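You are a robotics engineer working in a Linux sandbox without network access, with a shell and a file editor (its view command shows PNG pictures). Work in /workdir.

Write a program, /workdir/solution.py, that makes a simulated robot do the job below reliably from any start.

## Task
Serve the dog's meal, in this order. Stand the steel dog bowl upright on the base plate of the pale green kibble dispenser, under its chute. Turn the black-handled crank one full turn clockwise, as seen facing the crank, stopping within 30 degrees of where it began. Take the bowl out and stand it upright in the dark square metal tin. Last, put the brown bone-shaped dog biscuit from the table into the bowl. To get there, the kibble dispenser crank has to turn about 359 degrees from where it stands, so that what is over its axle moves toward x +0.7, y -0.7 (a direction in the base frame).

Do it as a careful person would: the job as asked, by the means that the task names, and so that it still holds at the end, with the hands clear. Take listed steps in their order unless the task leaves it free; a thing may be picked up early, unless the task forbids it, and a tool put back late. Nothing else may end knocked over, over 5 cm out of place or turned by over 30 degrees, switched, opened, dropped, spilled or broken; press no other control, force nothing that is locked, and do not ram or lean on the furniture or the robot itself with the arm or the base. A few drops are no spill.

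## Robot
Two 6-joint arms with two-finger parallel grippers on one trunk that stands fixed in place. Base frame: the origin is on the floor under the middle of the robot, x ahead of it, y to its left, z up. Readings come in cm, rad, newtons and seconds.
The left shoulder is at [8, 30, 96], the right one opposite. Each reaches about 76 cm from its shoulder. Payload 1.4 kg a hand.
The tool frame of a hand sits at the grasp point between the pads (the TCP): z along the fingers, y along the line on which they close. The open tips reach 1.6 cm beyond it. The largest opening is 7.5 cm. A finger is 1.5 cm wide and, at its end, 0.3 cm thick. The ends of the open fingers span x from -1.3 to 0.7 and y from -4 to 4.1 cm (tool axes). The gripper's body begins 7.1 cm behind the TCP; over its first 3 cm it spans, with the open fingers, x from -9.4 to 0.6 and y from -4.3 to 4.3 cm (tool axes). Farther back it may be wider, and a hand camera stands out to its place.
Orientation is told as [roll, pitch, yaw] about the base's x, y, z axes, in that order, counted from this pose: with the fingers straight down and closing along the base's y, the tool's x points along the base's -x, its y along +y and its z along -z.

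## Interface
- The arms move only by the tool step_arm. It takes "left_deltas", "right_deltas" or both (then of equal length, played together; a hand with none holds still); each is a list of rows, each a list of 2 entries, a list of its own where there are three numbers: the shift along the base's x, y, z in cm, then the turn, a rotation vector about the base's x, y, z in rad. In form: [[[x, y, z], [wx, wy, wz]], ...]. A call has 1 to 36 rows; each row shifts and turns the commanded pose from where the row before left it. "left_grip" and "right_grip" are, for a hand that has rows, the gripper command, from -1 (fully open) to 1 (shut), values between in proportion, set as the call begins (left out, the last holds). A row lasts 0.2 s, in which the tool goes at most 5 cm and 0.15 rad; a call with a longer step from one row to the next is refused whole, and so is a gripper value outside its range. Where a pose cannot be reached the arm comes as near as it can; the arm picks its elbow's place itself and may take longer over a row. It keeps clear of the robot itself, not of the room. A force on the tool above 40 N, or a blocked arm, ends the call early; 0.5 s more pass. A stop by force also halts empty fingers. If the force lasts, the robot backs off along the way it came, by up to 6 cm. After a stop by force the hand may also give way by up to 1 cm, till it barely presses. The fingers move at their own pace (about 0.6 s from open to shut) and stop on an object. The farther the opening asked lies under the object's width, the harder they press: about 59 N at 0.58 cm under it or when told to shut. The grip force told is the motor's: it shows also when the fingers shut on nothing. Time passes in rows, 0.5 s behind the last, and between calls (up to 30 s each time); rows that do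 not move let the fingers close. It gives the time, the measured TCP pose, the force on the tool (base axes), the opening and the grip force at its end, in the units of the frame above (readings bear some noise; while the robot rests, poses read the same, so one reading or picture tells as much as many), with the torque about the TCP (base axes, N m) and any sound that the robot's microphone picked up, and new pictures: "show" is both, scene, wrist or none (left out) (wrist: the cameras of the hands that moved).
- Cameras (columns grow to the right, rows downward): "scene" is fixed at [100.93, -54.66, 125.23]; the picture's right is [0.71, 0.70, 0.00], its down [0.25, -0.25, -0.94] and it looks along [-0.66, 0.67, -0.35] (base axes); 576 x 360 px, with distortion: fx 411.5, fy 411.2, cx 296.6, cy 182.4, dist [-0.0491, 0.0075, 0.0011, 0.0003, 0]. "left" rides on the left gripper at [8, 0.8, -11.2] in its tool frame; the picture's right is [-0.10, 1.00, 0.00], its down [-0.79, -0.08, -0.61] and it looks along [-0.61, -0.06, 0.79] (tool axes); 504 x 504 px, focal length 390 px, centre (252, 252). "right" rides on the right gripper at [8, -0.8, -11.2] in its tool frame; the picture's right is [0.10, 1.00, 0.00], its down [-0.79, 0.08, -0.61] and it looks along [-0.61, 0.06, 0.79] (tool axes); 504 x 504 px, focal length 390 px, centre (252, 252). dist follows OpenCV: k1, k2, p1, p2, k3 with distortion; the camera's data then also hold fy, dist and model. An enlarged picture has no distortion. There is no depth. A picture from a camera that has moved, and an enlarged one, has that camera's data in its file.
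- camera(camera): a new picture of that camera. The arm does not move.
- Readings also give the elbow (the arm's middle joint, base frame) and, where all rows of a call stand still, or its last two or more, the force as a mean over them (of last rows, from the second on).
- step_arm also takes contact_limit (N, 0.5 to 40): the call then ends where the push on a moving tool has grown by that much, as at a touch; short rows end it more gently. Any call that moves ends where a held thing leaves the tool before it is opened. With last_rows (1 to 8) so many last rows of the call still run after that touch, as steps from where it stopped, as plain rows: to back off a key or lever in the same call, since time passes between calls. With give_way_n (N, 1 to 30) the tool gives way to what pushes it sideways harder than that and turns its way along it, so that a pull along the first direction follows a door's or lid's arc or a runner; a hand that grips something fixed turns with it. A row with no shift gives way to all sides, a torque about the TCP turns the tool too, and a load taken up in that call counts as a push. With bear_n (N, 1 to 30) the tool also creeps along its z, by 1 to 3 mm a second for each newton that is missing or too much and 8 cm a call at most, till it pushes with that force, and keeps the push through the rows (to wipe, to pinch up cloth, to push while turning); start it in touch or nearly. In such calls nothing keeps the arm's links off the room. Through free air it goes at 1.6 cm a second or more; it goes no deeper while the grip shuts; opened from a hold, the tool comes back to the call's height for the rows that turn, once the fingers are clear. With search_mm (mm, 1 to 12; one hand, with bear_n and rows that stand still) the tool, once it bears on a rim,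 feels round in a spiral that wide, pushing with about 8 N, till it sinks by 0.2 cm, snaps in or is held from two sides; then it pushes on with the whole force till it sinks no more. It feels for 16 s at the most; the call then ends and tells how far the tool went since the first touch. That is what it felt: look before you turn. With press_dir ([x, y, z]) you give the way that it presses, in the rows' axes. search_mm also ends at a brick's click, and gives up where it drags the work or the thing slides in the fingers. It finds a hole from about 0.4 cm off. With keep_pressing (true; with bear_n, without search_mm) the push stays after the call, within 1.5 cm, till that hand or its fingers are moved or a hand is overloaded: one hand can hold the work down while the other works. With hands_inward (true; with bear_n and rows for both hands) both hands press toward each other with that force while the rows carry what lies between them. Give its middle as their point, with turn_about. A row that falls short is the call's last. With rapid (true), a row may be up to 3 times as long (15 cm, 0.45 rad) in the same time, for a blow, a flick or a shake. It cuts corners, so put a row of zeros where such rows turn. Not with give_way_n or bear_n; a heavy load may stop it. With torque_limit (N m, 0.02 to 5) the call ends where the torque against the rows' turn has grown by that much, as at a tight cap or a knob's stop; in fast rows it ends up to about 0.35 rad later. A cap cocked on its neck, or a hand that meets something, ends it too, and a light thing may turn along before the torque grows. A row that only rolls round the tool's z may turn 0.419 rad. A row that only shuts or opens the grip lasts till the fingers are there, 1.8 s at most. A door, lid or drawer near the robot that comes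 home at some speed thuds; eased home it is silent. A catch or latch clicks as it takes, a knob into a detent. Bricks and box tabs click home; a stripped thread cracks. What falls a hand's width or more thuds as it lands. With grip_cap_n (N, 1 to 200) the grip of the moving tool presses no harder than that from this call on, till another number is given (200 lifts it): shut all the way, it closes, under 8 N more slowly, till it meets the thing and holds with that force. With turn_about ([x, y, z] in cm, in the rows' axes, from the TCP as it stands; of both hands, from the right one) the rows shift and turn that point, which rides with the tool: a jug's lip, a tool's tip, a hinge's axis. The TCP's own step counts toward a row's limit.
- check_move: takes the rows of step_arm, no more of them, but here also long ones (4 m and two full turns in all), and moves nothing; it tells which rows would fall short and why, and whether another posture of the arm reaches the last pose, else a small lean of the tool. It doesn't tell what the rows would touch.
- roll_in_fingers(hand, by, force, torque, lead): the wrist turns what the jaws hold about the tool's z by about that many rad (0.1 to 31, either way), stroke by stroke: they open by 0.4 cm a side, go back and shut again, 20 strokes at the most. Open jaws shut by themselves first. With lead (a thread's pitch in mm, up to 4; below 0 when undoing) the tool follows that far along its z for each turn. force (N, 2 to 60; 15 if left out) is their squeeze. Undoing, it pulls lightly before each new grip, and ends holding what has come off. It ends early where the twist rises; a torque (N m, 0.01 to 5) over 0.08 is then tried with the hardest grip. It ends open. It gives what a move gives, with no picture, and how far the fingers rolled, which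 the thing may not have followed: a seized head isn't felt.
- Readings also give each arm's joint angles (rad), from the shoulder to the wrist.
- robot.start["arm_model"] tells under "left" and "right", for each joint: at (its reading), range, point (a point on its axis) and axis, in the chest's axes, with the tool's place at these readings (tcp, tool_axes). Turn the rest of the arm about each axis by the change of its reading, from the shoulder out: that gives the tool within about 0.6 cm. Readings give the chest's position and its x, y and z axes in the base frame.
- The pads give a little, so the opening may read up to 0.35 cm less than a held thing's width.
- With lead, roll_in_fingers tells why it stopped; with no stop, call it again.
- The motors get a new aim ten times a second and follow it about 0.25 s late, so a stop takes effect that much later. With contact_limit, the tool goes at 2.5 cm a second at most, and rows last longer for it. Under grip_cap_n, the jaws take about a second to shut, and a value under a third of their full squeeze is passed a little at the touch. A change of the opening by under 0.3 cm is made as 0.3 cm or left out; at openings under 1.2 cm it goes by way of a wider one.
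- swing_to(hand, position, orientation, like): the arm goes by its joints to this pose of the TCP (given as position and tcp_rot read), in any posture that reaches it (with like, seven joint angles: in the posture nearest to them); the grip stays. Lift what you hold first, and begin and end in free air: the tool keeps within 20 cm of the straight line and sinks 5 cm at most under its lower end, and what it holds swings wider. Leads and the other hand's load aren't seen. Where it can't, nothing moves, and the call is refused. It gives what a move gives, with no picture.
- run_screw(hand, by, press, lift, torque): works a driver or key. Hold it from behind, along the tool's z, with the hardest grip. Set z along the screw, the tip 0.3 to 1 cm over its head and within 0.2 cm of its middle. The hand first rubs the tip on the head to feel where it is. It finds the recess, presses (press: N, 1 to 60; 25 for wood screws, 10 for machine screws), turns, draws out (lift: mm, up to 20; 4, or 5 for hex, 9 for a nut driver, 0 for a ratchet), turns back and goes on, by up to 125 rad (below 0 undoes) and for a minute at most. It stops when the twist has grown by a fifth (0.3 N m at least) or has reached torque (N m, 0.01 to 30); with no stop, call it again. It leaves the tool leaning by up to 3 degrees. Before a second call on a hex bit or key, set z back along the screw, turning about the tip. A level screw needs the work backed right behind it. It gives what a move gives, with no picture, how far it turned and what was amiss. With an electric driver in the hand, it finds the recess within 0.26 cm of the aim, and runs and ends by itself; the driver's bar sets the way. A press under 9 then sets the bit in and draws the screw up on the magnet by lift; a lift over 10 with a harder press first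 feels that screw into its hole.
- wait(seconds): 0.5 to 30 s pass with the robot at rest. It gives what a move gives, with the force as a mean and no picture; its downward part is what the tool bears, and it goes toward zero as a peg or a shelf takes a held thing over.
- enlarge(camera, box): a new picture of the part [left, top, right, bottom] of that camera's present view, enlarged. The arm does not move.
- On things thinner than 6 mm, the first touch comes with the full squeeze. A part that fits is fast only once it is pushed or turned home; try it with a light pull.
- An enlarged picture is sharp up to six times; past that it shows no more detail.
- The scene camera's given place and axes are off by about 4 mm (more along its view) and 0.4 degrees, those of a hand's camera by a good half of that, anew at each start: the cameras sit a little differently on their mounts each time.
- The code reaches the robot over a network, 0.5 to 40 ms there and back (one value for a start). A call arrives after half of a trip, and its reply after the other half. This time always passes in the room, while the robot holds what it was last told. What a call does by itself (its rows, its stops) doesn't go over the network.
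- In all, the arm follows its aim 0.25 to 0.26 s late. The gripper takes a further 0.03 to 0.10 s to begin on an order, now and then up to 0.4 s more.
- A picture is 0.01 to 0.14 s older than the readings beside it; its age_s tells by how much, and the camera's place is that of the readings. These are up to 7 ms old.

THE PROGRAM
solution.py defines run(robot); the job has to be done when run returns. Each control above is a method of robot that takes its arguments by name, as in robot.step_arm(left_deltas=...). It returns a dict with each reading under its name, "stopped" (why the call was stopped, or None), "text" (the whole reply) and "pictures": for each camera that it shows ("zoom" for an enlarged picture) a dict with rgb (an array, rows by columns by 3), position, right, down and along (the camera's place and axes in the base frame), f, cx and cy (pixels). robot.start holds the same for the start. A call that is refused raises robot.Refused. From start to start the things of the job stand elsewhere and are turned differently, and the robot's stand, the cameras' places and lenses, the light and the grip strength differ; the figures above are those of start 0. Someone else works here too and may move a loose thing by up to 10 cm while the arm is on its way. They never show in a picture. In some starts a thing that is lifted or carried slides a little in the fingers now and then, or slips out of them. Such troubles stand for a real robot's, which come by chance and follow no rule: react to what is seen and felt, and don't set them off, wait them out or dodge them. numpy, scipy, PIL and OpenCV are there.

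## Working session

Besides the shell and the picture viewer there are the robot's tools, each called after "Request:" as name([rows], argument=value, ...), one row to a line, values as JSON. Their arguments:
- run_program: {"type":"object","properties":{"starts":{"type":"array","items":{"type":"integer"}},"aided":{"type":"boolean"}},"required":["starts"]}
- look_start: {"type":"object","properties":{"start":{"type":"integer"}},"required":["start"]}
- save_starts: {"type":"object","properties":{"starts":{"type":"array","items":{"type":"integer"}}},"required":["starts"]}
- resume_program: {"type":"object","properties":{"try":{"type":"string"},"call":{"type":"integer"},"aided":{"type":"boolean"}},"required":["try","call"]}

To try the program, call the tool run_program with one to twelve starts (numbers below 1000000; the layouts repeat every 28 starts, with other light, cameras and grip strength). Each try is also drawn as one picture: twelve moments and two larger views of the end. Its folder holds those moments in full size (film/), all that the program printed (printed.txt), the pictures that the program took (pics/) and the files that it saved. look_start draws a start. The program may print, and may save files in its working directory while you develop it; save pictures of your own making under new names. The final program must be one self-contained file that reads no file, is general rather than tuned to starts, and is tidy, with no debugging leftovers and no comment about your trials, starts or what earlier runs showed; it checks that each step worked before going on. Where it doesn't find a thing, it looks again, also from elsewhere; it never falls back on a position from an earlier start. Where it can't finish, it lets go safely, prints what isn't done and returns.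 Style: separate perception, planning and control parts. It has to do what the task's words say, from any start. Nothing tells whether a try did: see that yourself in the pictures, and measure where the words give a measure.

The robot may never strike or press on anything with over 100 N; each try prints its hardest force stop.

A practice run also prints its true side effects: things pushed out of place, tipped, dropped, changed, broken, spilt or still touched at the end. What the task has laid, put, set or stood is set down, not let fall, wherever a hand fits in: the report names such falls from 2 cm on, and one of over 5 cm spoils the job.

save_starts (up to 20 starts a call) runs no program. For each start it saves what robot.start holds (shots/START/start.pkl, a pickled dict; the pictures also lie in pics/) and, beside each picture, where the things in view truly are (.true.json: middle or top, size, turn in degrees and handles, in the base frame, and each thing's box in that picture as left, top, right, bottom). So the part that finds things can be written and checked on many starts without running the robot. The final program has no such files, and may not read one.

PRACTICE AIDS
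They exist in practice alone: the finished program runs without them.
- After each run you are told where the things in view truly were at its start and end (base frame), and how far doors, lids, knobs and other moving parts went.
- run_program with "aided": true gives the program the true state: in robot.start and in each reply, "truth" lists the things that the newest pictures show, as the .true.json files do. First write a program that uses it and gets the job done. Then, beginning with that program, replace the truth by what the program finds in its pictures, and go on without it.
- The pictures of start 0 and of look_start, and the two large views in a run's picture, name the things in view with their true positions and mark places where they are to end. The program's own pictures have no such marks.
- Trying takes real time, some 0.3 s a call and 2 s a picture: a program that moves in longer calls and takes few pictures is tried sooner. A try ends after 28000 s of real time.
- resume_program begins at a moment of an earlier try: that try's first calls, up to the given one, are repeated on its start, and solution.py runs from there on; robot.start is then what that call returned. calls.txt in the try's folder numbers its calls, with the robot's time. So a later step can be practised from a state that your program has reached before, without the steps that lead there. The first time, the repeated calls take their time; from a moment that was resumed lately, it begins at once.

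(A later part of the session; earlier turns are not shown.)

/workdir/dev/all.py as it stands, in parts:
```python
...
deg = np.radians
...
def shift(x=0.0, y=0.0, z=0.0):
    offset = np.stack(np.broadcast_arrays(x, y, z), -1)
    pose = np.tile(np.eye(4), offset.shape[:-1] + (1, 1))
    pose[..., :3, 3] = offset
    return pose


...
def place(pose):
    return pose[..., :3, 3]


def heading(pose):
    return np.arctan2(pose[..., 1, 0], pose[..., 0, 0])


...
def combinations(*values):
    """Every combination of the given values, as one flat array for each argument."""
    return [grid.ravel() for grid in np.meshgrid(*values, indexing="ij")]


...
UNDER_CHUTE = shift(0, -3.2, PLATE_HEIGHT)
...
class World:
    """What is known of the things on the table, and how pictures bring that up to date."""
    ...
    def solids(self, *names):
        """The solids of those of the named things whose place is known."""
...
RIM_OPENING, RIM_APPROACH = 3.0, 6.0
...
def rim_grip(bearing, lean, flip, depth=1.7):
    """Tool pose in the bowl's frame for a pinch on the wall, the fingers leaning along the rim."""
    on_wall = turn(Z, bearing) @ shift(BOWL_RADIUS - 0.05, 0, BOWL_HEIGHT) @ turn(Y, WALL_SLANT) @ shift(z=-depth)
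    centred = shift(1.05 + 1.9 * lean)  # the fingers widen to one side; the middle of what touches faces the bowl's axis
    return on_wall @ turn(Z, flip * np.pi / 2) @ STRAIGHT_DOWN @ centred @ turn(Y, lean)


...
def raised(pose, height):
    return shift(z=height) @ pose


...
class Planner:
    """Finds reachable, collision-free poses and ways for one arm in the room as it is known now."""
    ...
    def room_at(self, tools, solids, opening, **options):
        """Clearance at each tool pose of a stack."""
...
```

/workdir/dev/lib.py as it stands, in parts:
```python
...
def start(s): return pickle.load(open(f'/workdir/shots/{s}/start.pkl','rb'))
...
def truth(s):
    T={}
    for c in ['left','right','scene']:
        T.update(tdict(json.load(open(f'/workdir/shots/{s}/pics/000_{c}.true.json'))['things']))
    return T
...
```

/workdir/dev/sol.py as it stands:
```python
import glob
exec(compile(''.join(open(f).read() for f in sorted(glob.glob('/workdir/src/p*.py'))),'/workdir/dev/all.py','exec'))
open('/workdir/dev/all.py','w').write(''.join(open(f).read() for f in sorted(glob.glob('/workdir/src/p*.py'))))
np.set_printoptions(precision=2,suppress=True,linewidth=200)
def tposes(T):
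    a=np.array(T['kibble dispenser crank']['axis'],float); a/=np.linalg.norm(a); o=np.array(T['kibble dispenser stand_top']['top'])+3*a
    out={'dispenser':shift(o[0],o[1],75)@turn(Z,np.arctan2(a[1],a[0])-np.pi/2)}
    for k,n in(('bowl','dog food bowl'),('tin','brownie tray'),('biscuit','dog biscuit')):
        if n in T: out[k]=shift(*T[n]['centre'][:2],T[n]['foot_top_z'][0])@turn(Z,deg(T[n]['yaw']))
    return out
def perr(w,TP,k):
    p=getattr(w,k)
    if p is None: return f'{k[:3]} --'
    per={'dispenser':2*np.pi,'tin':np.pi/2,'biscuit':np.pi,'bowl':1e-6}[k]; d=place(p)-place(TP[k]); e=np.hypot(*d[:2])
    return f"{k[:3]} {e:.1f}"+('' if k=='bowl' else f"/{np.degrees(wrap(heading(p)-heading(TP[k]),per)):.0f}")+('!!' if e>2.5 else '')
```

View /workdir/dev/a.png

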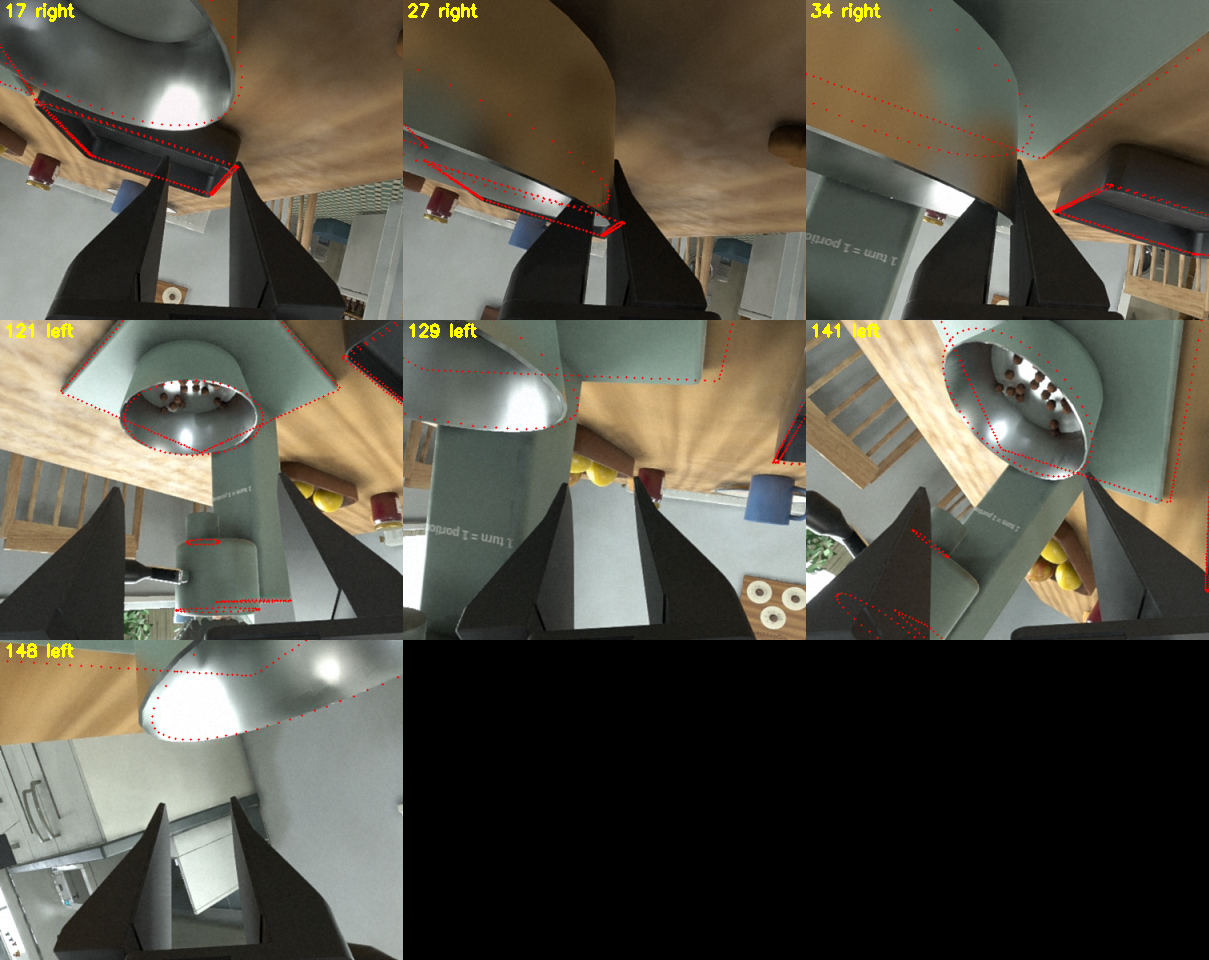

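View /workdir/runs/014_start0/film.png

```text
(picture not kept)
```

```bash
cd /workdir/dev; cat > t10.py <<'EOF'
from sol import *; from lib import start,truth
def setup(s):
    st=start(s); TP=tposes(truth(s)); w=World(st); o=TP['dispenser']; w.calibration.x[-3:]=*place(o)[:2],heading(o); w.dispenser_found=True; w.tin=TP.get('tin'); w.bowl=TP.get('bowl'); w.biscuit=TP.get('biscuit'); return st,w,o
if __name__=='__main__':
  for s in [int(a) for a in sys.argv[1:]] if (sys:=__import__('sys')) else []:
    st,w,o=setup(s); p=Planner(w,'left',st); lean,flip=combinations(deg(np.arange(-60,11,10)),[-1,1]); b=deg(np.arange(0,360,7.5))
    print(s,'plate (left), tin (right): . unreachable, d dispenser, c crank, t tin, f floor/self, # ok')
    rows=[]
    for at in (shift(*place(o@UNDER_CHUTE)),shift(*place(w.tin))@shift(z=0.4)):
        tools=at@rim_grip(b[None],lean[:,None],flip[:,None]); M=np.full(tools.shape[:2],'#')
        for ch,names in (('t',['tin']),('c',['crank']),('d',['dispenser']),('f',[])):
            r=np.minimum(*(p.room_at(raised(tools,h),w.solids(*names),RIM_OPENING,with_other_arm=False) for h in (0,RIM_APPROACH))); M[r<=0.5]=ch
        M[r==-9]='.'; rows.append(M)
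    for i in range(len(lean)): print(f'{np.degrees(lean[i]):4.0f} {flip[i]:2d}',''.join(rows[0][i]),'|',''.join(rows[1][i]))
EOF
python3 t10.py 0 13
```

```text
0 plate (left), tin (right): . unreachable, d dispenser, c crank, t tin, f floor/self, # ok
 -60 -1 .....ddddddddddd####............................ | ....tttttttt##tttttttttt........................
 -60  1 .....................ddttt###cccccccc........... | .........................##tttttttttt##tttttt...
 -50 -1 .......dddddddd###cc#........................... | ....#ttttttt#####ttttttt#.......................
 -50  1 .....................ddddddcccccccc............. | ........................####ttttttt#####ttttt...
 -40 -1 .........ddddddddddcc........................... | .....tttttt######tttttt###......................
 -40  1 .....................ddddddcccccc............... | ........................####ttttttt#####tttt....
 -30 -1 ...........ddddddddddc.......................... | ......tttt#######ttttt####......................
 -30  1 ....................dddddddcccc................. | .......................######tttttt######tt.....
 -20 -1 ..............ddddddddd......................... | ........tt######tttttt#####.....................
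 -20  1 ...................dddddddcc.................... | ......................t######tttttt######.......
 -10 -1 .................ddddddd........................ | ..........tt####tttttttt####....................
 -10  1 ..................ddddddc....................... | ......................t#####ttttttt####.........
   0 -1 ...................ddddd........................ | ............f###ttttttt#####....................
   0  1 .................dddddc......................... | .....................ttt####tttttttt#...........
  10 -1 ....................ddddd....................... | ...............tttttttt####t....................
  10  1 .................dcccc.......................... | .....................ttt#####ttttt..............
13 plate (left), tin (right): . unreachable, d dispenser, c crank, t tin, f floor/self, # ok
 -60 -1 ............dddd................................ | .......ttt##tttttttttt##........................
 -60  1 ..........................###c.................. | ........................#tttttttttt##tttt.......
 -50 -1 ................................................ | .........######tttttt####.......................
 -50  1 ................................................ | .......................##tttttttt####ttt........
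 -40 -1 ................................................ | ..........#####tttttt#####......................
 -40  1 ................................................ | .......................###tttttt######..........
 -30 -1 ................................................ | ............##tttttt######......................
 -30  1 ................................................ | ......................#####tttttt###............
 -20 -1 ................................................ | ...............ttttt######t.....................
 -20  1 ................................................ | ......................#####tttttt#..............
 -10 -1 ................................................ | .................tttt#####t.....................
 -10  1 ................................................ | .....................#####ttttt.................
   0 -1 ................................................ | ....................t####ttt....................
   0  1 ................................................ | .....................#####ttt...................
  10 -1 ................................................ | .....................####ttt....................
  10  1 ................................................ | ....................tt####t.....................
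```

```bash
cd /workdir; ls; ls src dev runs; wc -l src/*.py; cat dev/mk.sh; cat src/p1_geometry.py
```

```text
__pycache__
dev
pics
runs
shots
solution.py
src
start0
dev:
R0.pkl
R21.pkl
a.png
all.py
b.png
cal.pkl
cal1.py
cal2.py
cal3.py
devtail.py
e1.py
e2.py
e3.py
e4.py
e5.py
ed.py
ex1.py
ex2.py
ex3.py
ex4.py
ex5.py
ex6.py
ex_head.py
g1.py
g2.py
g3.py
g4.py
kin.py
lg.py
lib.py
m0.png
m1.png
m2.png
mk.sh
mont.py
none.py
pics.py
poses.pkl
reach.py
sol.py
summ.py
t1.py
t10.py
t2.py
t3.py
t5.py
t6.py
t7.py
t8.py
t9.py
tc.py
tc2.py
tc3.py
tc4.py
tc5.py
tc6.py
vis.py

runs:
003_start12
003_start27
004_start10
004_start12
005_start12
006_start12
007_start3
007_start41
007_start62
008_start13
009_start13
010_start13
011_start0
012_start0
012_start16
012_start21
012_start35
012_start5
013_start0
014_start0

src:
p1_geometry.py
p2_perception.py
p2b_world.py
p3_planning.py
p4_control.py
p5_job.py
  296 src/p1_geometry.py
  277 src/p2_perception.py
  276 src/p2b_world.py
  213 src/p3_planning.py
  143 src/p4_control.py
  321 src/p5_job.py
 1526 total
#!/bin/bash
cd /workdir; if [ -n "$1" ]; then cat src/p*.py dev/devtail.py dev/$1 > solution.py; else cat src/p*.py > solution.py; fi; python3 -m py_compile solution.py
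"""Serve the dog's meal: bowl under the chute, one turn of the crank, bowl into the tin, biscuit into the bowl.

Parts: geometry and models, perception, planning, control, and the job itself.
Lengths are in cm and angles in rad. A pose is a 4 x 4 matrix in the base frame; most helpers take stacks of them.
"""
import copy
import itertools

import cv2
import numpy as np
from scipy.spatial.distance import cdist
from scipy.spatial.transform import Rotation

# ======================================================================================================================
# Geometry and models
# ======================================================================================================================

X, Y, Z = 0, 1, 2
SIDES = ("left", "right")
deg = np.radians


def other_side(side):
    return SIDES[1 - SIDES.index(side)]


def unit(v):
    return v / np.maximum(np.linalg.norm(v, axis=-1, keepdims=True), 1e-9)


def wrap(angle, period=2 * np.pi):
    return (angle + period / 2) % period - period / 2


def shift(x=0.0, y=0.0, z=0.0):
    offset = np.stack(np.broadcast_arrays(x, y, z), -1)
    pose = np.tile(np.eye(4), offset.shape[:-1] + (1, 1))
    pose[..., :3, 3] = offset
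    return pose


def turn(axis, angle):
    i, j = (axis + 1) % 3, (axis + 2) % 3
    pose = np.tile(np.eye(4), np.shape(angle) + (1, 1))
    pose[..., i, i] = pose[..., j, j] = np.cos(angle)
    pose[..., j, i], pose[..., i, j] = np.sin(angle), -np.sin(angle)
    return pose


def make_pose(axes, position):
    """The pose at a position whose rotation is nearest to the given matrix."""
    u, _, vt = np.linalg.svd(axes)
    pose = shift(*position)
    pose[:3, :3] = u @ vt
    return pose


def nudged(pose, step):
    """The pose shifted by step[:3] and turned about its own origin by the rotation vector step[3:], in base axes."""
    step = np.asarray(step, float)
    rotation = Rotation.from_rotvec(step[..., 3:].reshape(-1, 3)).as_matrix().reshape(step.shape[:-1] + (3, 3))
    out = shift(*np.moveaxis(place(pose) + step[..., :3], -1, 0))
    out[..., :3, :3] = rotation @ pose[..., :3, :3]
    return out


def difference(a, b):
    """The step for which nudged(a, step) is b."""
    return np.r_[b[:3, 3] - a[:3, 3], Rotation.from_matrix(b[:3, :3] @ a[:3, :3].T).as_rotvec()]


def apply(pose, points):
    return np.asarray(points, float) @ np.swapaxes(pose[..., :3, :3], -1, -2) + pose[..., None, :3, 3]


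def inverse(pose):
    return np.linalg.inv(pose)


def place(pose):
    return pose[..., :3, 3]


def heading(pose):
    return np.arctan2(pose[..., 1, 0], pose[..., 0, 0])


def tilt(pose):
    return np.arccos(np.clip(pose[..., 2, 2], -1, 1))


def apart(a, b):
    """The distance between two poses, seen from above."""
    return np.linalg.norm(place(a)[..., :2] - place(b)[..., :2], axis=-1)


def combinations(*values):
    """Every combination of the given values, as one flat array for each argument."""
    return [grid.ravel() for grid in np.meshgrid(*values, indexing="ij")]


def circle(radius, z, middle=(0.0, 0.0), corners=20):
    angle = np.linspace(0, 2 * np.pi, corners, endpoint=False)
    return np.c_[middle[0] + radius * np.cos(angle), middle[1] + radius * np.sin(angle), np.full(corners, float(z))]


def rectangle(half_x, half_y, z, middle=(0.0, 0.0), rounding=0.0):
    points = []
    for quarter, (sx, sy) in enumerate([(1, 1), (-1, 1), (-1, -1), (1, -1)]):
        for angle in np.linspace(0, np.pi / 2, 4 if rounding else 1) + quarter * np.pi / 2:
            points.append((middle[0] + sx * (half_x - rounding) + rounding * np.cos(angle),
                           middle[1] + sy * (half_y - rounding) + rounding * np.sin(angle), z))
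    return np.array(points, float)


def edge_samples(starts, ends, inside, spacing=0.6):
    """Points along line pieces, each as three rows: the point, a point just further on, and a point on the inner side."""
    counts = np.maximum(1, np.round(np.linalg.norm(ends - starts, axis=1) / spacing)).astype(int)
    piece = np.repeat(np.arange(len(starts)), counts)
    share = (np.arange(counts.sum()) - (np.cumsum(counts) - counts)[piece] + 0.5) / counts[piece]
    along = (ends - starts)[piece]
    points = starts[piece] + along * share[:, None]
    return np.stack([points, points + 0.05 * unit(along), np.broadcast_to(inside, points.shape)], 1)


class Solid:
    """A convex solid between a bottom and a top polygon with equally many corners."""

    def __init__(self, bottom, top):
        self.bottom, self.top = bottom, top
        self.middle = (bottom.mean(0) + top.mean(0)) / 2
        up = np.cross(bottom[1] - bottom[0], bottom[2] - bottom[1])
        normals = np.vstack([np.cross(np.roll(bottom, -1, 0) - bottom, top - bottom), up, up])
        on_face = np.vstack([bottom, bottom[0], top[0]])
        self.normals = unit(normals * np.sign(((on_face - self.middle) * normals).sum(1))[:, None])
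        self.offsets = (self.normals * on_face).sum(1)

    def moved(self, pose):
        return Solid(apply(pose, self.bottom), apply(pose, self.top))

    def distance(self, points):
        return (points @ self.normals.T - self.offsets).max(-1)

    def hides(self, eye, points):
        """Whether the solid lies between the eye (or each of a stack of eyes) and each point."""
        sight = points - eye[..., None, :]
        slope = sight @ self.normals.T
        share = (self.offsets - eye @ self.normals.T)[..., None, :] / np.where(np.abs(slope) < 1e-9, 1e-9, slope)
        enters, leaves = np.where(slope < 0, share, -np.inf).max(-1), np.where(slope >= 0, share, np.inf).min(-1)
        return (enters < leaves) & (enters > 0) & (enters < 1 - 0.5 / np.linalg.norm(sight, axis=-1))

    def outline(self, eye):
        faces = self.normals @ eye > self.offsets
        sides = faces[:-2]
        low, high, upright = sides != faces[-2], sides != faces[-1], sides != np.roll(sides, 1)
        starts = np.vstack([self.bottom[low], self.top[high], self.bottom[upright]])
        ends = np.vstack([np.roll(self.bottom, -1, 0)[low], np.roll(self.top, -1, 0)[high], self.top[upright]])
        return edge_samples(starts, ends, self.middle)

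    def rim(self):
        return edge_samples(self.top, np.roll(self.top, -1, 0), self.top.mean(0))


def block(half_x, half_y, low, high, middle=(0.0, 0.0), rounding=0.0):
    return Solid(rectangle(half_x, half_y, low, middle, rounding), rectangle(half_x, half_y, high, middle, rounding))


def cone(low_radius, high_radius, low, high, middle=(0.0, 0.0), corners=20):
    return Solid(circle(low_radius, low, middle, corners), circle(high_radius, high, middle, corners))


# Every thing has its origin in the middle of its foot, z up.
TABLE_HEIGHT = 75.0
CRUISE_FLOOR = TABLE_HEIGHT + 3.0  # free moves keep their margin above this, for low things not yet seen
ROOM_HALF_WIDTH = 56.0  # the arms stay this near the middle line, clear of chairs and the worktop
SHELF = block(13.0, 43.5, 79.0, 85.5, (2.5, 0.0))  # the beam that carries the robot's arms

BOWL_RADIUS, BOWL_FOOT_RADIUS, BOWL_HEIGHT = 7.5, 6.2, 5.45
BOWL = cone(BOWL_FOOT_RADIUS, BOWL_RADIUS, 0, BOWL_HEIGHT, corners=64)
BOWL_FLOOR = cone(6.03, 6.03, 0, 0.12, corners=48)
BOWL_WALLS = [Solid(rectangle(0.1, 1.7, 0, (BOWL_FOOT_RADIUS, 0)), rectangle(0.1, 2.0, BOWL_HEIGHT, (BOWL_RADIUS, 0)))
              .moved(turn(Z, k * np.pi / 6)) for k in range(12)]

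TIN_HALF, TIN_HEIGHT, TIN_FLOOR = 10.0, 3.9, 0.4
TIN = block(TIN_HALF, TIN_HALF, 0, TIN_HEIGHT, rounding=1.5)
TIN_WALLS = [block(TIN_HALF, 0.2, 0, TIN_HEIGHT, (0, TIN_HALF - 0.2)).moved(turn(Z, k * np.pi / 2)) for k in range(4)]

BISCUIT_HEIGHT = 1.1
BISCUIT = block(2.8, 1.3, 0, BISCUIT_HEIGHT)  # x along the bone

# The dispenser's y axis runs from the crank to the column; x points to the right of someone who faces the crank.
PLATE_HEIGHT = 1.2
PLATE = block(11.87, 11.87, 0.15, 1.0)
DISPENSER = [PLATE, block(3.36, 3.16, 1.0, 25.7, (0, 8.45)), cone(4.4, 4.4, 18.9, 26.4, (0, 1.95)),
             cone(1.8, 1.8, 16.6, 19.4, corners=12)]  # plate, column, housing, chute
HOPPER = [cone(3.3, 7.5, 26.4, 33.0, (0, 1.95), 12), cone(7.5, 7.5, 33.0, 47.0, (0, 1.95), 12)]
UNSEEN_DISPENSER = block(30.0, 60.0, TABLE_HEIGHT, TABLE_HEIGHT + 47.0, (68.0, 0.0))  # where it may be until it is found
UNDER_CHUTE = shift(0, -3.2, PLATE_HEIGHT)
CRANK_RADIUS, CRANK_AXLE = 4.0, shift(0, -3.5, 23.2)
HANDLE_LENGTH, HANDLE_RADIUS = 4.7, 1.2
HANDLE = cone(HANDLE_RADIUS, HANDLE_RADIUS, 2.2, HANDLE_LENGTH - 0.15, corners=16).moved(turn(X, np.pi / 2))


def handle_root(angle):
    """Where the handle leaves the crank, in the dispenser's frame; the angle runs clockwise from three o'clock."""
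    return CRANK_AXLE @ shift(CRANK_RADIUS * np.cos(angle), 0, -CRANK_RADIUS * np.sin(angle))


STRAIGHT_DOWN = turn(Y, np.pi)
HOME_REACH, HOME_HEIGHT = 40.0, 86.0
FULL_OPENING = 7.5
FINGERTIP = 1.6


def finger_solids(opening):
    """Hulls of both fingers in the tool frame."""
    return [Solid(rectangle(5.05, 1.75, -7.1, (-4.35, sign * (opening / 2 + 1.75))),
                  rectangle(1.0, 0.15, FINGERTIP, (-0.3, sign * (opening / 2 + 0.15)))) for sign in (-1, 1)]


def hand_balls(opening, camera):
    """Rows of (x, y, z, radius) in the tool frame that fill the fingers, the gripper's body and the camera."""
    balls = [(x, y, -8.6, 1.7) for x in (-8, -4.4, -1) for y in (-3, 0, 3)]
    balls += [(-4.4, 0, -12, 3.1), (-4.4, 0, -16.6, 3.1), (3, 0, -12, 0.8), (*(camera + (0.6, 0, -0.8)), 1.9)]
    for x, z, radius in [(0.2, 1.2, 0.4), (-0.8, 1.2, 0.4), (0.1, -0.6, 0.55), (-2, -0.6, 0.5), (-0.3, -2.6, 0.9),
                         (-3.2, -2.6, 0.7), (-0.9, -5.2, 1.5), (-4.5, -5.2, 1.1), (-8, -6.4, 1.0)]:
        balls += [(x, sign * (opening / 2 + radius), z, radius) for sign in (-1, 1)]
    return np.array(balls, float)


class Kinematics:
    """Closed-form kinematics of one arm. Joints: swing, shoulder, elbow, wrist pitch, wrist yaw, roll."""

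    def __init__(self, start, side):
        model = start["arm_model"][side]
        chest = make_pose(np.transpose(start["chest axes"]), start["chest position"])
        moving = [i for i, axis in enumerate(model["axis"]) if np.any(axis)]
        point = apply(chest, np.array(model["point"])[moving])
        axis = unit(np.array(model["axis"])[moving]) @ chest[:3, :3].T
        tool = chest @ make_pose(np.transpose(model["tool_axes"]), model["tcp"])
        self.base, self.mounting = np.r_[point[0, :2], point[1, 2]], np.eye(4)
        self.shoulder = np.linalg.norm(point[1] - self.base)
        self.upper_arm, self.forearm = np.linalg.norm(point[2] - point[1]), np.linalg.norm(point[3] - point[2])
        self.wrist_link = np.linalg.norm(np.cross(point[4] - point[3], axis[4]))
        wrist = point[4] + axis[4] * ((point[5] - point[4]) @ axis[4])
        self.wrist_in_tool = apply(inverse(tool), [wrist])[0]
        mirror = np.sign(axis[0, 2])
        travel = (np.array(model["range"])[moving] - np.array(model["at"])[moving, None])
        self.home = self.joints(shift(HOME_REACH, self.base[1], HOME_HEIGHT) @ STRAIGHT_DOWN)
        self.limits = np.sort(self.joints(tool)[:, None] + travel * np.array([[mirror], [1], [1], [1], [mirror], [mirror]]))

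    def corrected(self, mounting, offsets):
        """The same arm with its base moved by the mounting and its joints' stops by the offsets."""
        arm = copy.copy(self)
        arm.mounting, arm.limits = mounting, self.limits + offsets[:, None]
        return arm

    def frames(self, joints):
        """Frames at the elbow, the wrist's pitch joint, its yaw joint, and the tool."""
        swing, shoulder, bend, pitch, yaw, roll = np.moveaxis(joints, -1, 0)
        elbow = self.mounting @ shift(*self.base) @ turn(Z, swing) @ shift(self.shoulder) @ turn(Y, shoulder) \
            @ shift(z=self.upper_arm)
        pitch_joint = elbow @ turn(Y, bend) @ shift(z=self.forearm)
        yaw_joint = pitch_joint @ turn(Y, pitch) @ shift(z=self.wrist_link)
        return elbow, pitch_joint, yaw_joint, yaw_joint @ turn(X, yaw) @ turn(Z, roll) @ shift(*-self.wrist_in_tool)

    def tool(self, joints):
        return self.frames(joints)[-1]

    def joints(self, tool):
        """Joint angles for a tool pose; out of reach, the elbow comes out straight."""
        tool = inverse(self.mounting) @ tool
        wrist = apply(tool, [self.wrist_in_tool])[..., 0, :] - self.base
        swing = np.arctan2(wrist[..., 1], wrist[..., 0])
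        local = turn(Z, -swing) @ tool
        lean = np.arctan2(local[..., 0, 2], local[..., 2, 2]) % (2 * np.pi)
        out = np.hypot(wrist[..., 0], wrist[..., 1]) - self.shoulder - self.wrist_link * np.sin(lean)
        up = wrist[..., 2] - self.wrist_link * np.cos(lean)
        a, b = self.upper_arm, self.forearm
        bend = np.arccos(np.clip((out ** 2 + up ** 2 - a ** 2 - b ** 2) / (2 * a * b), -1, 1))
        shoulder = np.arctan2(out, up) - np.arctan2(b * np.sin(bend), a + b * np.cos(bend))
        yaw, roll = -np.arcsin(np.clip(local[..., 1, 2], -1, 1)), np.arctan2(local[..., 1, 0], local[..., 1, 1])
        return np.stack([swing, shoulder, bend, lean - shoulder - bend, yaw, roll], -1)

    def leeway(self, joints):
        """The least angle left to a joint's stop or to a nearly straight elbow."""
        to_stops = np.minimum(joints - self.limits[:, 0], self.limits[:, 1] - joints).min(-1)
        return np.minimum(to_stops, joints[..., 2] - 0.25)

    def balls(self, joints, hand):
        """Middles and radii of balls that fill the arm from the elbow on, with the given balls of its hand."""
        elbow, pitch_joint, yaw_joint, tool = self.frames(joints)
        links = [place(elbow) + share * (place(pitch_joint) - place(elbow)) for share in (0, 0.25, 0.5, 0.75, 1)]
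        middles = np.concatenate([np.stack(links, -2), apply(yaw_joint, [(-6.5, 0, 0)]), apply(tool, hand[:, :3])], -2)
        return middles, np.r_[6.5, 6.0, 5.0, 4.2, 4.5, 4.2, hand[:, 3]]
```

```bash
cd /workdir; cat src/p2_perception.py
```

```text
# ======================================================================================================================
# Perception
# ======================================================================================================================

WORK_AREA = ((12.0, 92.0), (-45.0, 52.0))  # x and y bounds of the part of the table that is searched


def sample(image, pixels):
    """Image values at an array of (column, row) places; zero outside the image."""
    where = np.clip(pixels, -10, 10000).astype(np.float32)
    return cv2.remap(image, where.reshape(len(where), -1, 2), None, cv2.INTER_LINEAR).reshape(where.shape[:-1])


def camera_pose(picture):
    return make_pose(np.transpose([picture["right"], picture["down"], picture["along"]]), picture["position"])


class Lens:
    """A pinhole camera's picture geometry, with a mask of the pixels that the robot itself leaves free."""

    def __init__(self, picture):
        self.focal, self.centre = picture["f"], np.array([picture["cx"], picture["cy"]]) - 0.5
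        self.free = np.zeros(picture["rgb"].shape[:2], np.float32)
        self.free[2:-2, 2:-2] = 1

    def project(self, camera, points):
        local = apply(inverse(camera), points)
        return np.where(local[..., 2:] > 1, local[..., :2] / np.maximum(local[..., 2:], 1) * self.focal + self.centre, -999)

    def cover_hand(self, mount, opening):
        for finger in finger_solids(opening) + [block(5, 6, -9, -6.7, (-4.4, 0))]:
            corners = self.project(mount, np.vstack([finger.bottom, finger.top]))
            hull = cv2.convexHull(corners.astype(np.int32))
            cv2.fillConvexPoly(self.free, hull, 0)
            cv2.polylines(self.free, [hull], True, 0, 10)

    def cover_balls(self, camera, middles, radii):
        depths = apply(inverse(camera), middles)[:, 2]
        for pixel, radius, depth in zip(self.project(camera, middles), radii, depths):
            if depth > 8:
                cv2.circle(self.free, (int(pixel[0]), int(pixel[1])), int(self.focal * (radius + 1) / depth), 0, -1)


class View(Lens):
    """One picture. Its redness (a log colour ratio, so blind to shade) tells wood from steel, green paint and the tin."""
    ROUGHNESS = 0.09

    def __init__(self, picture, source):
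        super().__init__(picture)
        self.source, self.read_pose = source, camera_pose(picture)
        self.rgb = np.ascontiguousarray(picture["rgb"])
        if "dist" in picture:
            given = np.array([[self.focal, 0, picture["cx"]], [0, picture["fy"], picture["cy"]], [0, 0, 1]])
            square = np.array([[self.focal, 0, picture["cx"]], [0, self.focal, picture["cy"]], [0, 0, 1]])
            self.rgb = cv2.undistort(self.rgb, given, np.array(picture["dist"], float), None, square)
        log = np.log(cv2.GaussianBlur(self.rgb.astype(np.float32), (0, 0), 0.7) + 8)
        self.redness = log[..., 0] - 0.7 * log[..., 1] - 0.3 * log[..., 2]
        self.brightness = log.mean(2)

    def edges(self, camera, samples, reach):
        """For each contour sample the best edge within reach grains across it: place, normal, strength, is it in view.

        A grain is a pixel, or close up the size of the models' own roughness; the normals are scaled to measure grains.
        """
        pixel, further, inner = np.moveaxis(self.project(camera, samples), 1, 0)
        grain = np.maximum(1, self.ROUGHNESS * self.focal / np.linalg.norm(samples[:, 0] - place(camera), axis=1))[:, None]
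        along = unit(further - pixel) * grain
        normal = np.c_[along[:, 1], -along[:, 0]]
        normal *= np.sign(((pixel - inner) * normal).sum(1))[:, None]
        offsets = np.arange(-reach - 2.0, reach + 3)
        line = pixel[:, None] + offsets[:, None] * normal[:, None]
        free = sample(self.free, line) > 0.99
        steps = []
        for image in (self.redness, self.brightness):
            profile = np.mean([sample(image, line + k * along[:, None]) for k in (-1.5, 0, 1.5)], 0)
            steps.append(profile[:, 2:] - profile[:, :-2])
        strength = edge_strength(*steps) * (free[:, 2:] & free[:, :-2])
        best = 1 + np.argmax(strength[:, 1:-1] * np.exp(-0.5 * (offsets[2:-2] / reach) ** 2), 1)
        rows = np.arange(len(samples))
        before, peak, after = (strength[rows, best + k] for k in (-1, 0, 1))
        fraction = np.clip(0.5 * (before - after) / np.minimum(before - 2 * peak + after, -1e-6), -0.5, 0.5)
        in_view = free[:, reach + 2]
        clean = in_view & (peak >= before) & (peak >= after) & free[rows, best - 1] & free[rows, best + 3]
        return pixel + (offsets[best + 1] + fraction)[:, None] * normal, normal / grain ** 2, peak * clean, in_view

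    def from_above(self, camera, height, cell):
        """Redness, brightness and free mask on a level plane over the work area, and the plane's grid of points."""
        xs, ys = (np.arange(low, high, cell) for low, high in WORK_AREA)
        grid = np.stack([*np.meshgrid(xs, ys), np.full((len(ys), len(xs)), height)], -1)
        pixels = self.project(camera, grid)
        return sample(self.redness, pixels), sample(self.brightness, pixels), sample(self.free, pixels) > 0.99, grid


def edge_strength(redness_step, brightness_step):
    """How much a step outward looks like a thing's border: mostly by getting redder, else by any change of brightness."""
    return np.maximum(redness_step - 0.02, 0) / 0.06 + np.abs(brightness_step) / 0.4


def peaks(score, count, spacing):
    """Row and column of the highest local maxima."""
    score, found = score.copy(), []
    for _ in range(count):
        row, column = np.unravel_index(np.argmax(score), score.shape)
        found.append((row, column))
        score[max(0, row - spacing):row + spacing + 1, max(0, column - spacing):column + spacing + 1] = -np.inf
    return found


def search_rim(view, camera, solid, foot_height, headings, slack, count=2):
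    """Standing poses at which the solid's top edge fits the picture best, to within slack."""
    cell, rim = 0.25, solid.rim()[::2]
    redness, brightness, free, grid = view.from_above(camera, foot_height + solid.top[0, 2], cell)
    free = cv2.erode(free.astype(np.uint8), np.ones((7, 7), np.uint8))
    slopes = [[cv2.Sobel(cv2.GaussianBlur(image, (0, 0), 0.8), -1, *order) * 0.35 for order in ((1, 0), (0, 1))]
              for image in (redness, brightness)]
    window = cv2.getStructuringElement(cv2.MORPH_ELLIPSE, (2 * int(slack / cell) + 1,) * 2)
    margin, responses = 36, []
    for angle in np.arange(16) * np.pi / 8:
        across = edge_strength(*(dx * np.cos(angle) + dy * np.sin(angle) for dx, dy in slopes))
        along = edge_strength(*(np.abs(dy * np.cos(angle) - dx * np.sin(angle)) for dx, dy in slopes))
        response = (np.tanh(np.maximum(across - along, 0) / 1.5) * free).astype(np.float32)
        responses.append(np.pad(cv2.GaussianBlur(cv2.dilate(response, window), (0, 0), 1.0)[::2, ::2], margin))
    rows, columns = grid[::2, ::2].shape[:2]
    scores = np.zeros((len(headings), rows, columns), np.float32)
    for score, angle in zip(scores, headings):
        for point, further, _ in apply(turn(Z, angle), rim):
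            outward = np.arctan2(point[0] - further[0], further[1] - point[1])
            column, row = np.round(point[:2] / (2 * cell)).astype(int) + margin
            score += responses[int(np.round(outward * 8 / np.pi)) % 16][row:row + rows, column:column + columns]
    return [shift(*grid[2 * row, 2 * column, :2], foot_height) @ turn(Z, headings[np.argmax(scores[:, row, column])])
            for row, column in peaks(scores.max(0), count, 8)]


def bone_template(angle, cell):
    """Masks of a bone lying at an angle and of the ground round it, each summing to one."""
    span = np.arange(-4.2, 4.21, cell)
    x, y = np.meshgrid(span, span)
    length, width = np.abs(x * np.cos(angle) + y * np.sin(angle)), np.abs(y * np.cos(angle) - x * np.sin(angle))
    outside = np.minimum(np.hypot(length - 2.05, width - 0.55) - 0.75, np.maximum(length - 2.05, width - 0.65))
    masks = [outside < 0, (outside > 0.35) & (outside < 1.2)]
    return [(mask / mask.sum()).astype(np.float32) for mask in masks]


def search_bone(view, camera, foot_height, allowed):
    """The pose at which a biscuit fits the picture best among the allowed points, and how well, from 0 to 1."""
    cell, half = 0.15, 38
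    redness, _, free, grid = view.from_above(camera, foot_height + 0.6 * BISCUIT_HEIGHT, cell)
    woody = (free & (redness > 0.17)).astype(np.float32)
    usual = np.median(redness[woody > 0]) if woody.sum() > 5000 else 0.3
    nearby = [cv2.blur(image, (81, 81)) for image in (woody * np.minimum(redness, usual + 0.1), woody)]
    excess = woody * np.clip(redness - (nearby[0] + 0.1 * usual) / (nearby[1] + 0.1), -0.05, 0.25)
    blobs = cv2.blur(excess, (17, 17)) - cv2.blur(excess, (61, 61))
    excess, free = np.pad(excess, half), np.pad(free, half).astype(np.float32)
    best = (None, 0.0)
    for row, column in peaks(blobs, 12, 20):
        if not allowed(grid[row, column][None])[0]:
            continue
        crop, seen = (image[row:row + 2 * half + 1, column:column + 2 * half + 1] for image in (excess, free))
        for angle in deg(np.arange(0, 180, 6)):
            masks = bone_template(angle, cell)
            means, squares, shown = ([cv2.matchTemplate(image, mask, cv2.TM_CCORR) for mask in masks]
                                     for image in (crop, crop ** 2, seen))
            spread = np.maximum(sum(squares) - means[0] ** 2 - means[1] ** 2, 0) / 2
            step = (means[0] - means[1]) / 2
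            score = step / np.sqrt(step ** 2 + spread + 0.02 ** 2) * (shown[0] > 0.95) * (shown[1] > 0.6)
            offset = (np.array(peaks(score, 1, 0)[0][::-1]) - len(score) // 2) * cell
            if score.max() > best[1]:
                best = (shift(*(grid[row, column, :2] + offset), foot_height) @ turn(Z, angle), float(score.max()))
    return best


class Fit:
    """A model fitted to a picture's edges by robust least squares, from a first guess and a Gaussian prior.

    scene(x) gives the camera's and the model's pose; contour(camera, pose) the samples to look for, in the model's frame.
    """

    def __init__(self, view, scene, contour, guess, mean, covariance, reaches):
        self.x, self.covariance, self.seen, self.matched = guess.copy(), covariance, 0, 0
        information = np.linalg.inv(covariance)
        for reach in reaches:
            camera, pose = scene(self.x)
            samples = contour(camera, pose)
            if len(samples) < 10:
                self.matched = 0
                break
            found, normal, strength, in_view = view.edges(camera, apply(pose, samples), reach)
            use = strength > 0.4
            points, found, normal, weight = samples[use, 0], found[use], normal[use], np.tanh(strength[use] / 2)

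            def misfit(x):
                camera, pose = scene(x)
                return ((view.project(camera, apply(pose, points)) - found) * normal).sum(-1)

            scale = max(1.0, reach / 3)
            error = misfit(self.x)
            jacobian = (misfit(self.x + 1e-5 * np.eye(len(guess))) - error).T / 1e-5
            step = np.zeros(len(guess))
            for _ in range(6):
                weighted = jacobian.T * weight / (scale ** 2 + (error + jacobian @ step) ** 2) / 3
                self.covariance = np.linalg.inv(information + weighted @ jacobian)
                step = self.covariance @ (information @ (mean - self.x) - weighted @ error)
            self.x += step
            self.seen, self.matched = in_view.sum(), (np.abs(misfit(self.x)) < 1.3).sum()
        self.camera, self.pose = scene(self.x)
        self.surprise = (self.x - mean) @ information @ (self.x - mean)

    def holds(self, least, share=0.65):
        return self.matched >= max(least, share * self.seen) and self.surprise < 45


class Calibration:
    """What is believed about the errors of the arms and the scene camera, and about the dispenser that reveals them.

    Each arm has steady joint offsets, which leave the tool's place nearly true in its home pose; a small error of its
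    mounting, counted from that place; and some play at the tool that is forgotten as the tool moves on.
    """
    SLOTS = {"left": slice(0, 18), "right": slice(18, 36), "scene": slice(36, 42), "dispenser": slice(42, 45)}
    JOINT_SPREAD = deg([0.6, 1.0, 0.8, 3.0, 2.0, 3.0])
    MOUNTING_SPREAD = np.r_[0.25, 0.25, 0.25, deg([0.45, 0.8, 0.1])]
    PLAY_SPREAD = np.r_[[0.18] * 3, [deg(0.3)] * 3]
    SCENE_SPREAD = np.r_[[0.7] * 3, [deg(0.5)] * 3]

    def __init__(self, kinematics):
        self.kinematics, self.last_seen_from = kinematics, {}
        arm = np.r_[self.JOINT_SPREAD, self.MOUNTING_SPREAD, self.PLAY_SPREAD]
        self.covariance = np.diag(np.r_[arm, arm, self.SCENE_SPREAD, 30, 30, 2] ** 2)
        self.x = np.zeros(len(self.covariance))

    def mounting(self, side, errors):
        arm = self.kinematics[side]
        displaced = place(arm.tool(arm.home + errors[..., :6]))
        return nudged(shift(*place(arm.tool(arm.home))), errors[..., 6:12]) @ shift(*np.moveaxis(-displaced, -1, 0))

    def true_tool(self, side, read, x=None):
        errors, arm = (self.x if x is None else x)[..., self.SLOTS[side]], self.kinematics[side]
        return nudged(self.mounting(side, errors) @ arm.tool(arm.joints(read) + errors[..., :6]), errors[..., 12:])

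    def read_joints(self, side, tool):
        """The joint angles that the motors read when the tool truly has this pose."""
        errors = self.x[self.SLOTS[side]]
        return self.kinematics[side].joints(inverse(self.mounting(side, errors)) @ nudged(tool, -errors[12:])) - errors[:6]

    def true_arm(self, side):
        """The arm's kinematics with the errors put in."""
        errors = self.x[self.SLOTS[side]]
        return self.kinematics[side].corrected(self.mounting(side, errors), errors[:6])

    def dispenser(self, x=None):
        px, py, angle = np.moveaxis((self.x if x is None else x)[..., self.SLOTS["dispenser"]], -1, 0)
        return shift(px, py, TABLE_HEIGHT) @ turn(Z, angle)

    def doubt(self, side):
        """How far off the arm's wrist angle may still be."""
        pitch = self.SLOTS[side].start + np.arange(1, 4)
        return np.sqrt(self.covariance[np.ix_(pitch, pitch)].sum())

    def forget_play(self, side, read):
        moved = difference(self.last_seen_from.get(side, read), read)
        kept = np.exp(-(np.linalg.norm(moved[:3]) + 20 * np.linalg.norm(moved[3:]) + 1) / 20)
        play = self.SLOTS[side].start + np.arange(12, 18)
        self.x[play] *= kept
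        self.covariance[play] *= kept
        self.covariance[:, play] *= kept
        self.covariance[play, play] += (1 - kept ** 2) * self.PLAY_SPREAD ** 2
        self.last_seen_from[side] = read

    def loosen_dispenser(self, distance):
        """Allow for the dispenser having moved by about that much."""
        slot = self.SLOTS["dispenser"]
        self.covariance[slot, slot] += np.diag([distance, distance, distance / 15]) ** 2

    def take(self, fit):
        size = len(self.x)
        self.x, self.covariance = fit.x[:size].copy(), fit.covariance[:size, :size].copy()
```

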